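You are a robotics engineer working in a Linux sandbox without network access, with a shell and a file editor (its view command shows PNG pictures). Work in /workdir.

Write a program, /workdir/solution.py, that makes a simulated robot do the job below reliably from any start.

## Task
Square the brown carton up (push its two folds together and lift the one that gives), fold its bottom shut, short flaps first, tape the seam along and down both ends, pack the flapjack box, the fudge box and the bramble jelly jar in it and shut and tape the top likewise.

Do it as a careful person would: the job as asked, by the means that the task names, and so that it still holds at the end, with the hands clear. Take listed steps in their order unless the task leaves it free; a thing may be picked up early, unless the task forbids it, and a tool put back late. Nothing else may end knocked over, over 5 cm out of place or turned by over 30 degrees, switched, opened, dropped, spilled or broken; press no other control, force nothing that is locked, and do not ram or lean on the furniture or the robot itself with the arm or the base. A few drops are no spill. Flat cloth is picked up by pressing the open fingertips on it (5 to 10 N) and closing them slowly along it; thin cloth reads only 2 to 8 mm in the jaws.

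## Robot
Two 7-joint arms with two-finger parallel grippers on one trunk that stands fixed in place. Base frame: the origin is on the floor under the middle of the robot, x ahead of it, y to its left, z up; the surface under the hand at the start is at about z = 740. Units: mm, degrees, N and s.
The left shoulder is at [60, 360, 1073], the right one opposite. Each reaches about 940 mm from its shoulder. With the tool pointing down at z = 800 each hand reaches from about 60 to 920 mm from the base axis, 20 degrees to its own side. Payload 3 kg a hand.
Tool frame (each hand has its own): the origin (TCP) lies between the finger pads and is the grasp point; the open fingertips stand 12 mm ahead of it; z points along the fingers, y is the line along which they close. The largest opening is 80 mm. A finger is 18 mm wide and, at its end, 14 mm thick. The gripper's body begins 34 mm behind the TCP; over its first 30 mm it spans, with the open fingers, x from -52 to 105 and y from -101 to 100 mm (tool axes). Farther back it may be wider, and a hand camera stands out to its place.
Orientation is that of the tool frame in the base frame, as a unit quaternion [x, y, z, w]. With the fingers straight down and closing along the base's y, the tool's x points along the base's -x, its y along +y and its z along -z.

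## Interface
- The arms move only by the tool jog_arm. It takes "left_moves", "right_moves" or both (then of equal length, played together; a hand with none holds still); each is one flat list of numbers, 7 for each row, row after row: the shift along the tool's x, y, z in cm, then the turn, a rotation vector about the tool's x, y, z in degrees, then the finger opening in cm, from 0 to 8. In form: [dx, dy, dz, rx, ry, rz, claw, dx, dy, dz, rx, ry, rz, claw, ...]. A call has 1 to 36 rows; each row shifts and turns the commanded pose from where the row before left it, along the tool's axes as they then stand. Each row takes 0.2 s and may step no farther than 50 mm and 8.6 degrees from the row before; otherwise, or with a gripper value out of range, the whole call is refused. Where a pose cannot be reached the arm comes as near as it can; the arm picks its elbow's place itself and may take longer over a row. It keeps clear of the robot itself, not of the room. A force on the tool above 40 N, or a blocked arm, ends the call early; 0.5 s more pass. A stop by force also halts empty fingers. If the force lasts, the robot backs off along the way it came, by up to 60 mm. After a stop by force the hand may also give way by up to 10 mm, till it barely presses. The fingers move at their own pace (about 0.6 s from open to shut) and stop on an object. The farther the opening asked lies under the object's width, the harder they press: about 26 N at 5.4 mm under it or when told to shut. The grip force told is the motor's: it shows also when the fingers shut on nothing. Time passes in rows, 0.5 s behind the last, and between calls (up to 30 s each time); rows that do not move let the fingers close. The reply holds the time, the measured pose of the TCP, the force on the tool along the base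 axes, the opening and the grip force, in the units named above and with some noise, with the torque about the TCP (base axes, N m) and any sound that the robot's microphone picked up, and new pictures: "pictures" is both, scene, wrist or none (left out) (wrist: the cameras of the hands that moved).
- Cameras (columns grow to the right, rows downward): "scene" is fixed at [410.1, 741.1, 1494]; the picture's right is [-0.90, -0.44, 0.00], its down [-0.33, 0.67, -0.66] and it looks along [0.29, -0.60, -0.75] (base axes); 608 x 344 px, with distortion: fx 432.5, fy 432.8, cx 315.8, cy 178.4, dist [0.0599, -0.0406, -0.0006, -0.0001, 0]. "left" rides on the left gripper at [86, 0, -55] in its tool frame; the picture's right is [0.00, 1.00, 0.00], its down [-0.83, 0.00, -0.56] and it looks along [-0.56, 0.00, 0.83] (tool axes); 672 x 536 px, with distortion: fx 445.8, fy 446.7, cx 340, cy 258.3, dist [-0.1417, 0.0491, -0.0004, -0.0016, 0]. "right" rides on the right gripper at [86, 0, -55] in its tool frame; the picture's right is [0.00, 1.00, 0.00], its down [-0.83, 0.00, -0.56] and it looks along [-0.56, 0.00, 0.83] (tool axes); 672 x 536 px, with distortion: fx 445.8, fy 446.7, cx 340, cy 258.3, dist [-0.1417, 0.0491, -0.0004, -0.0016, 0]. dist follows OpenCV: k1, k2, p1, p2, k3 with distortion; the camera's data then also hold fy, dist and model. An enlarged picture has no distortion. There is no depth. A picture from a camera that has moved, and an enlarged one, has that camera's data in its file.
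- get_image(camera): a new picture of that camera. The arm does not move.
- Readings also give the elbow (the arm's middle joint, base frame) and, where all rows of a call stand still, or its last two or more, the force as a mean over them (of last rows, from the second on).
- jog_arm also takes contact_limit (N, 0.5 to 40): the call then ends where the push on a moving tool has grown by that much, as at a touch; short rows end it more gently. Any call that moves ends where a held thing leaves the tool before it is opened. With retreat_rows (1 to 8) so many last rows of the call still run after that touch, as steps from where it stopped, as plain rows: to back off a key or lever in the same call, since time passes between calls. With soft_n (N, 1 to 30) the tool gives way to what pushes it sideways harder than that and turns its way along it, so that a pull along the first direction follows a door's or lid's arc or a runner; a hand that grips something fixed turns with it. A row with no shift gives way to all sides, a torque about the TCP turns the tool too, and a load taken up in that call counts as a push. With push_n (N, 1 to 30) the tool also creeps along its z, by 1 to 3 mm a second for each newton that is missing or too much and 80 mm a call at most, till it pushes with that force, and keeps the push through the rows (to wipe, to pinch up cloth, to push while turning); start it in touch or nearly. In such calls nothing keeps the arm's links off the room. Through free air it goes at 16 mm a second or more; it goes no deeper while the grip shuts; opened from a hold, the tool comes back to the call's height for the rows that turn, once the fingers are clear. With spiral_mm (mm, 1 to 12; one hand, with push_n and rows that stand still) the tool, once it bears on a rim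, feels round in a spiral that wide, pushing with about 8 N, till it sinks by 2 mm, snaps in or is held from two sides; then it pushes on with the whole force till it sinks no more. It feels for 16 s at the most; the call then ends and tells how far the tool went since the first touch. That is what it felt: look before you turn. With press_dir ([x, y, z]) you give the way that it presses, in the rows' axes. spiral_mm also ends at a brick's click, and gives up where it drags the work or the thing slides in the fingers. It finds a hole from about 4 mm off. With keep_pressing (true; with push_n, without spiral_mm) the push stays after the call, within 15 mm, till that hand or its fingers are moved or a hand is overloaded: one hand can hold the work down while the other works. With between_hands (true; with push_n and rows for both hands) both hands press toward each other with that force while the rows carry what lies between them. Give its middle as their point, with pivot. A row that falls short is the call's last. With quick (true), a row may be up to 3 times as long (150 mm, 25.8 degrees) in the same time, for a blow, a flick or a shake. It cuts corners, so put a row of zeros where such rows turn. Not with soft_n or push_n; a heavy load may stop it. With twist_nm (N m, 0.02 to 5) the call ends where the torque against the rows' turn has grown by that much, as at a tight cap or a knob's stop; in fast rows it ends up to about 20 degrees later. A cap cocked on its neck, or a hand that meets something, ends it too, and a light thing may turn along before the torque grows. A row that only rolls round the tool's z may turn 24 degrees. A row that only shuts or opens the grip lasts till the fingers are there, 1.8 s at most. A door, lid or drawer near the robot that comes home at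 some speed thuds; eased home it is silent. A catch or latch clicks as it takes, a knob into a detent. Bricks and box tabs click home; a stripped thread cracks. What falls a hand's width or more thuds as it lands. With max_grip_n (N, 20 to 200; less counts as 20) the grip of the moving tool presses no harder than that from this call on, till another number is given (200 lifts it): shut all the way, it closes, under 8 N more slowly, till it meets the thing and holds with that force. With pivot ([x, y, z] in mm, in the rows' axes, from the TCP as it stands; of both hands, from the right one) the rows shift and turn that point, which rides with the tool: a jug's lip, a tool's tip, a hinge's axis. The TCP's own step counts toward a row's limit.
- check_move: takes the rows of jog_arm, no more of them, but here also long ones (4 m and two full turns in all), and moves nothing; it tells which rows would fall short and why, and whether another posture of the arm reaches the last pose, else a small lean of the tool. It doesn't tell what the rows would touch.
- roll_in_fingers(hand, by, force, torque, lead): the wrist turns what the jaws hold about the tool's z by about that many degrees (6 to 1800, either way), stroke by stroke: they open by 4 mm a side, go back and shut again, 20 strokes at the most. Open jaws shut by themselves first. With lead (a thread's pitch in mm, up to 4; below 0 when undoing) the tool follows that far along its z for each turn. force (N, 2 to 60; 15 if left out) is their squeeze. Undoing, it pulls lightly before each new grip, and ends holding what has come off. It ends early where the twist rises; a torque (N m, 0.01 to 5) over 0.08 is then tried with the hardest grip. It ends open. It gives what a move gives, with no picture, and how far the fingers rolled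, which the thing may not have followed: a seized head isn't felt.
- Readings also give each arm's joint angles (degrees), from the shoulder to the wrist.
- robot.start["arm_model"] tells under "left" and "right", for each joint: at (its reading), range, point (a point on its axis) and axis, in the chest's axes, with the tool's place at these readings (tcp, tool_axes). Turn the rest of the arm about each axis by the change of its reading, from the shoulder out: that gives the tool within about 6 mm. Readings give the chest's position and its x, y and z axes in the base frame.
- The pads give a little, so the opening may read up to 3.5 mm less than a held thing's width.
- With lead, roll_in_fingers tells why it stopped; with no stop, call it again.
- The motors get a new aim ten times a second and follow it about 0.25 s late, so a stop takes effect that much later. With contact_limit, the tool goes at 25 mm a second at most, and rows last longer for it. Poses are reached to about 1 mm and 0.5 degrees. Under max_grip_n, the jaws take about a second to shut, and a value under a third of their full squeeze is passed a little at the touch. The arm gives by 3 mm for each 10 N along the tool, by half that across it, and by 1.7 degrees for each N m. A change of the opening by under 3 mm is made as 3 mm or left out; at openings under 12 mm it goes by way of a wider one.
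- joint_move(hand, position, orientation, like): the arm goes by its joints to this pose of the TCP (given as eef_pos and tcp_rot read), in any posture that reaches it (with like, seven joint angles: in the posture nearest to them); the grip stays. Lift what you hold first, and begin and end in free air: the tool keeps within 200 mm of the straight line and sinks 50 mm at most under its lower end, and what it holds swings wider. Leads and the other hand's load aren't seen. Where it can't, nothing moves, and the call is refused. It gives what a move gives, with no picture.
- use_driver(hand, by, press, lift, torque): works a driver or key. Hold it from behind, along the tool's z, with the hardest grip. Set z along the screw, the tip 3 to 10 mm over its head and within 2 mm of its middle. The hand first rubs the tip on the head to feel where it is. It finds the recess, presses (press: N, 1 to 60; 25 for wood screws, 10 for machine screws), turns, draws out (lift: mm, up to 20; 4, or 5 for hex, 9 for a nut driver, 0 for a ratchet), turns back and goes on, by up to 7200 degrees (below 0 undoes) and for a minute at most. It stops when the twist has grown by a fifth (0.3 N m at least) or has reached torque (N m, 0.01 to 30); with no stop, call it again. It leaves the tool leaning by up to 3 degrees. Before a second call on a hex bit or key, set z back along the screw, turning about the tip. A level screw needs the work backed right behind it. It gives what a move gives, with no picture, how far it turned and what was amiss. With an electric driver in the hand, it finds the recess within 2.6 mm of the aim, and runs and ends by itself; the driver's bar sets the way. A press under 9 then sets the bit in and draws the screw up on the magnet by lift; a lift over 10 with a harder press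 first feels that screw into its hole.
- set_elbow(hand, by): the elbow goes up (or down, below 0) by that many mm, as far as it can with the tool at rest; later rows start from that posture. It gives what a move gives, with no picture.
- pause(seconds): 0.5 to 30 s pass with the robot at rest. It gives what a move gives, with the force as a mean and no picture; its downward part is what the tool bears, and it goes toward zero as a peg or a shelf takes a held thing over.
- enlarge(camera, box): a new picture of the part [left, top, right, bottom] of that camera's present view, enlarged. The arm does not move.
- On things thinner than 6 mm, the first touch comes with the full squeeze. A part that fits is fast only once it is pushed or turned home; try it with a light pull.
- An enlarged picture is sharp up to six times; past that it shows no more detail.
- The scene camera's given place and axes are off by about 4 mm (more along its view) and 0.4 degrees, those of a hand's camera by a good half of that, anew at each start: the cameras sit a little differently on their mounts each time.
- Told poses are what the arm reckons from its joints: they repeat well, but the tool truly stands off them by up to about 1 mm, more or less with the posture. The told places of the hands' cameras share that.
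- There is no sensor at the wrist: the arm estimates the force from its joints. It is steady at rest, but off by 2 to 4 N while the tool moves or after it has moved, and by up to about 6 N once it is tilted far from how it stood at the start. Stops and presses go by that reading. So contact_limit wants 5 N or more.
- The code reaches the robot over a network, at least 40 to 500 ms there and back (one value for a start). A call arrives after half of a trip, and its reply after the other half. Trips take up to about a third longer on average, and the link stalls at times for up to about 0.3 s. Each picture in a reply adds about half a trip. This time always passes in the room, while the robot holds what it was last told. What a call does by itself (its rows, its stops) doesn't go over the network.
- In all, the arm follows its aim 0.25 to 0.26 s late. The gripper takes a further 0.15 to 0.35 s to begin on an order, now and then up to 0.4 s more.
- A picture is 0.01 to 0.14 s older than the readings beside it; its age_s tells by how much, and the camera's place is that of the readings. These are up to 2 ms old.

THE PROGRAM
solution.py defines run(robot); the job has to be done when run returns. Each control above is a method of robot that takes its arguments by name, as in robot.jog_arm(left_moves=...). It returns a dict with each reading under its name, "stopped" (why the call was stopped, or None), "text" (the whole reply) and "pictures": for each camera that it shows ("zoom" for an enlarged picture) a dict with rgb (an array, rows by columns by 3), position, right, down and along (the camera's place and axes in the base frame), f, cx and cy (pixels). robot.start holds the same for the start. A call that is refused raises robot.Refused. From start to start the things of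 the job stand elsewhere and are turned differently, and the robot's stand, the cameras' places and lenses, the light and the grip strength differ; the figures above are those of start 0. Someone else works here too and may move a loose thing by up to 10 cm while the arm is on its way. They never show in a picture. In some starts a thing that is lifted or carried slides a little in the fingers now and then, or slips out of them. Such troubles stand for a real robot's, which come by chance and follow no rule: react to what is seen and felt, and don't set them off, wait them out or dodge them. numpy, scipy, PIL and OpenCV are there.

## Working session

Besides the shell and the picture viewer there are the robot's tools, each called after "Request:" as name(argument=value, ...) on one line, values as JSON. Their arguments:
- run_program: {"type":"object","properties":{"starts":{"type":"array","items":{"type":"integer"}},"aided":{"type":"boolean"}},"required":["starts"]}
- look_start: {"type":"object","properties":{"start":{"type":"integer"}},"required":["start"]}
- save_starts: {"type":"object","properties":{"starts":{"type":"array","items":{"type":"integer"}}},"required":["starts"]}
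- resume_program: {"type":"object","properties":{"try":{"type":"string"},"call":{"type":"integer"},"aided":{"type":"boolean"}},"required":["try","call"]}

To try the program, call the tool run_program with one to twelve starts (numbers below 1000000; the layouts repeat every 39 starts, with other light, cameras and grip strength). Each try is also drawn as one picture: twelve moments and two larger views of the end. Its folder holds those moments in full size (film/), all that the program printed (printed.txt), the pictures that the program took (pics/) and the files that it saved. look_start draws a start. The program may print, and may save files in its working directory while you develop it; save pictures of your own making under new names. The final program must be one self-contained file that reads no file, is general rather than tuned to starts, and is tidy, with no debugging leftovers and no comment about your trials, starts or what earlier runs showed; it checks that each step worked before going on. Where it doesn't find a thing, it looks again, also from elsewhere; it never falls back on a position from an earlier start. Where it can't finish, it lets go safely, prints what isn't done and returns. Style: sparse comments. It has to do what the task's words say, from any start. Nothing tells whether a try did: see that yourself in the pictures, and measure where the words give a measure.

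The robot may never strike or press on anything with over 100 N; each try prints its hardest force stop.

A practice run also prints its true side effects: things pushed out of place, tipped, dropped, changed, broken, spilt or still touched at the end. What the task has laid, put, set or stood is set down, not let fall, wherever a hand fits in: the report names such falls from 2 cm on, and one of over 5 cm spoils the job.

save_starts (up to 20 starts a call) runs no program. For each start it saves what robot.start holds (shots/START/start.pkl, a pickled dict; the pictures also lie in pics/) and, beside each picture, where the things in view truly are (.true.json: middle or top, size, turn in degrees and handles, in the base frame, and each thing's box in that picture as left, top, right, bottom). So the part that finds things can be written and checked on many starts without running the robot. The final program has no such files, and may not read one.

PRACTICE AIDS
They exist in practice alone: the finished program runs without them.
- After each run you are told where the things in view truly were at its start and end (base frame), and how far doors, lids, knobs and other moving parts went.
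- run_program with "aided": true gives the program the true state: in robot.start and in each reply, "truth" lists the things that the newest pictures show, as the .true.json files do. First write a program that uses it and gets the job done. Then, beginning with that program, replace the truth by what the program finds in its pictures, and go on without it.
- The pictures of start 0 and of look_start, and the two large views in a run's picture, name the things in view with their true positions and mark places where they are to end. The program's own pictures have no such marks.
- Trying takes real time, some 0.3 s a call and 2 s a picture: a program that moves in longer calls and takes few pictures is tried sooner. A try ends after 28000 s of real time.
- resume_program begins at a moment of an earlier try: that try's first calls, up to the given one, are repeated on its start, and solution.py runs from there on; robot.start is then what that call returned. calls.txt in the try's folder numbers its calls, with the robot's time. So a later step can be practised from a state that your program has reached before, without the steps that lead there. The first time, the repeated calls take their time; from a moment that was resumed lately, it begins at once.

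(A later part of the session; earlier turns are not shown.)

View /workdir/tmp/in061.png

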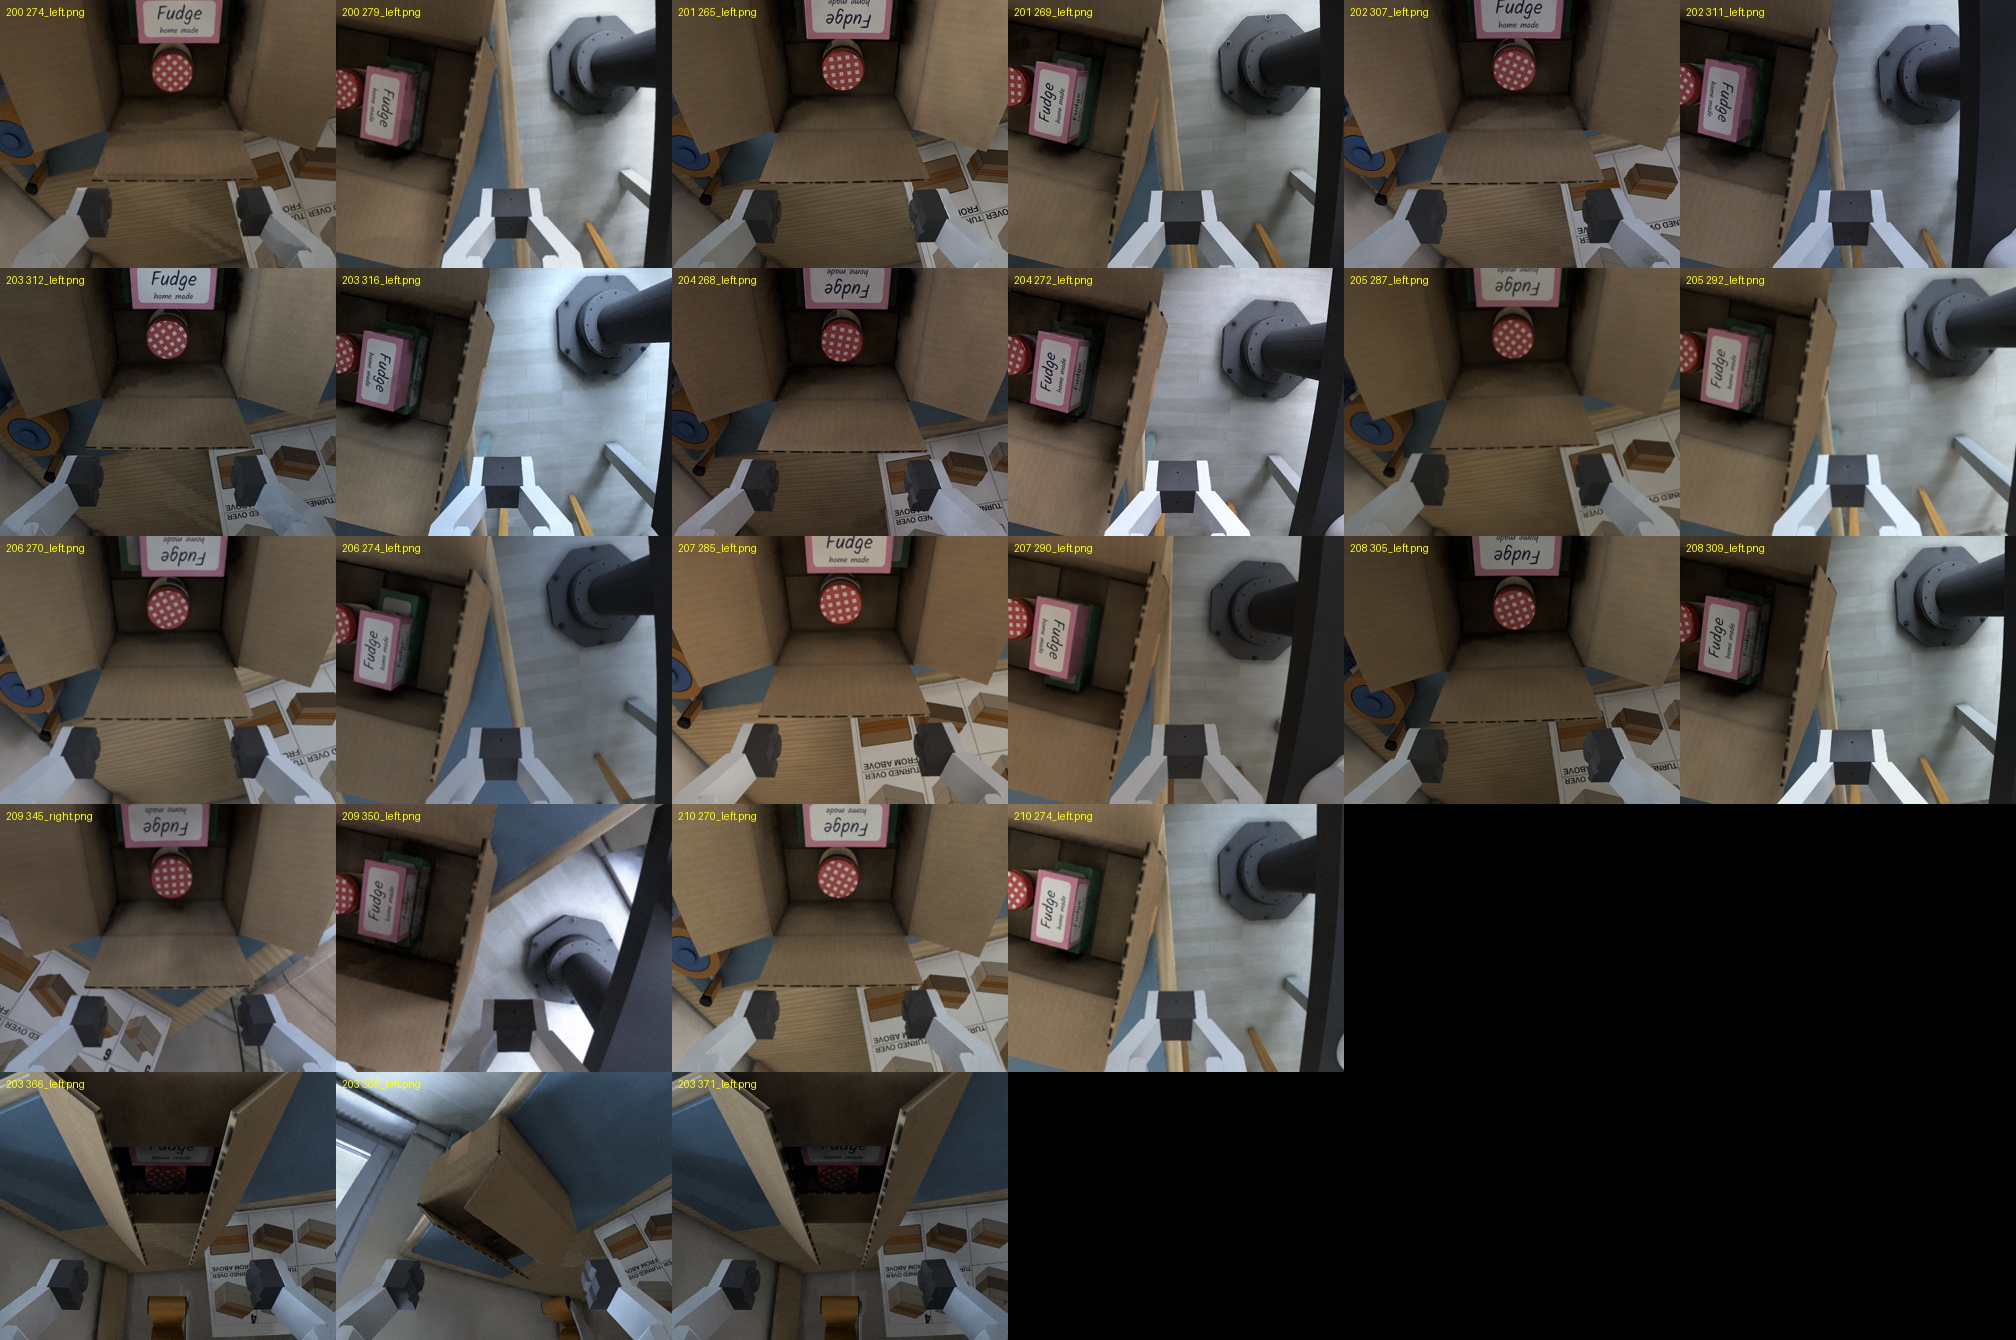

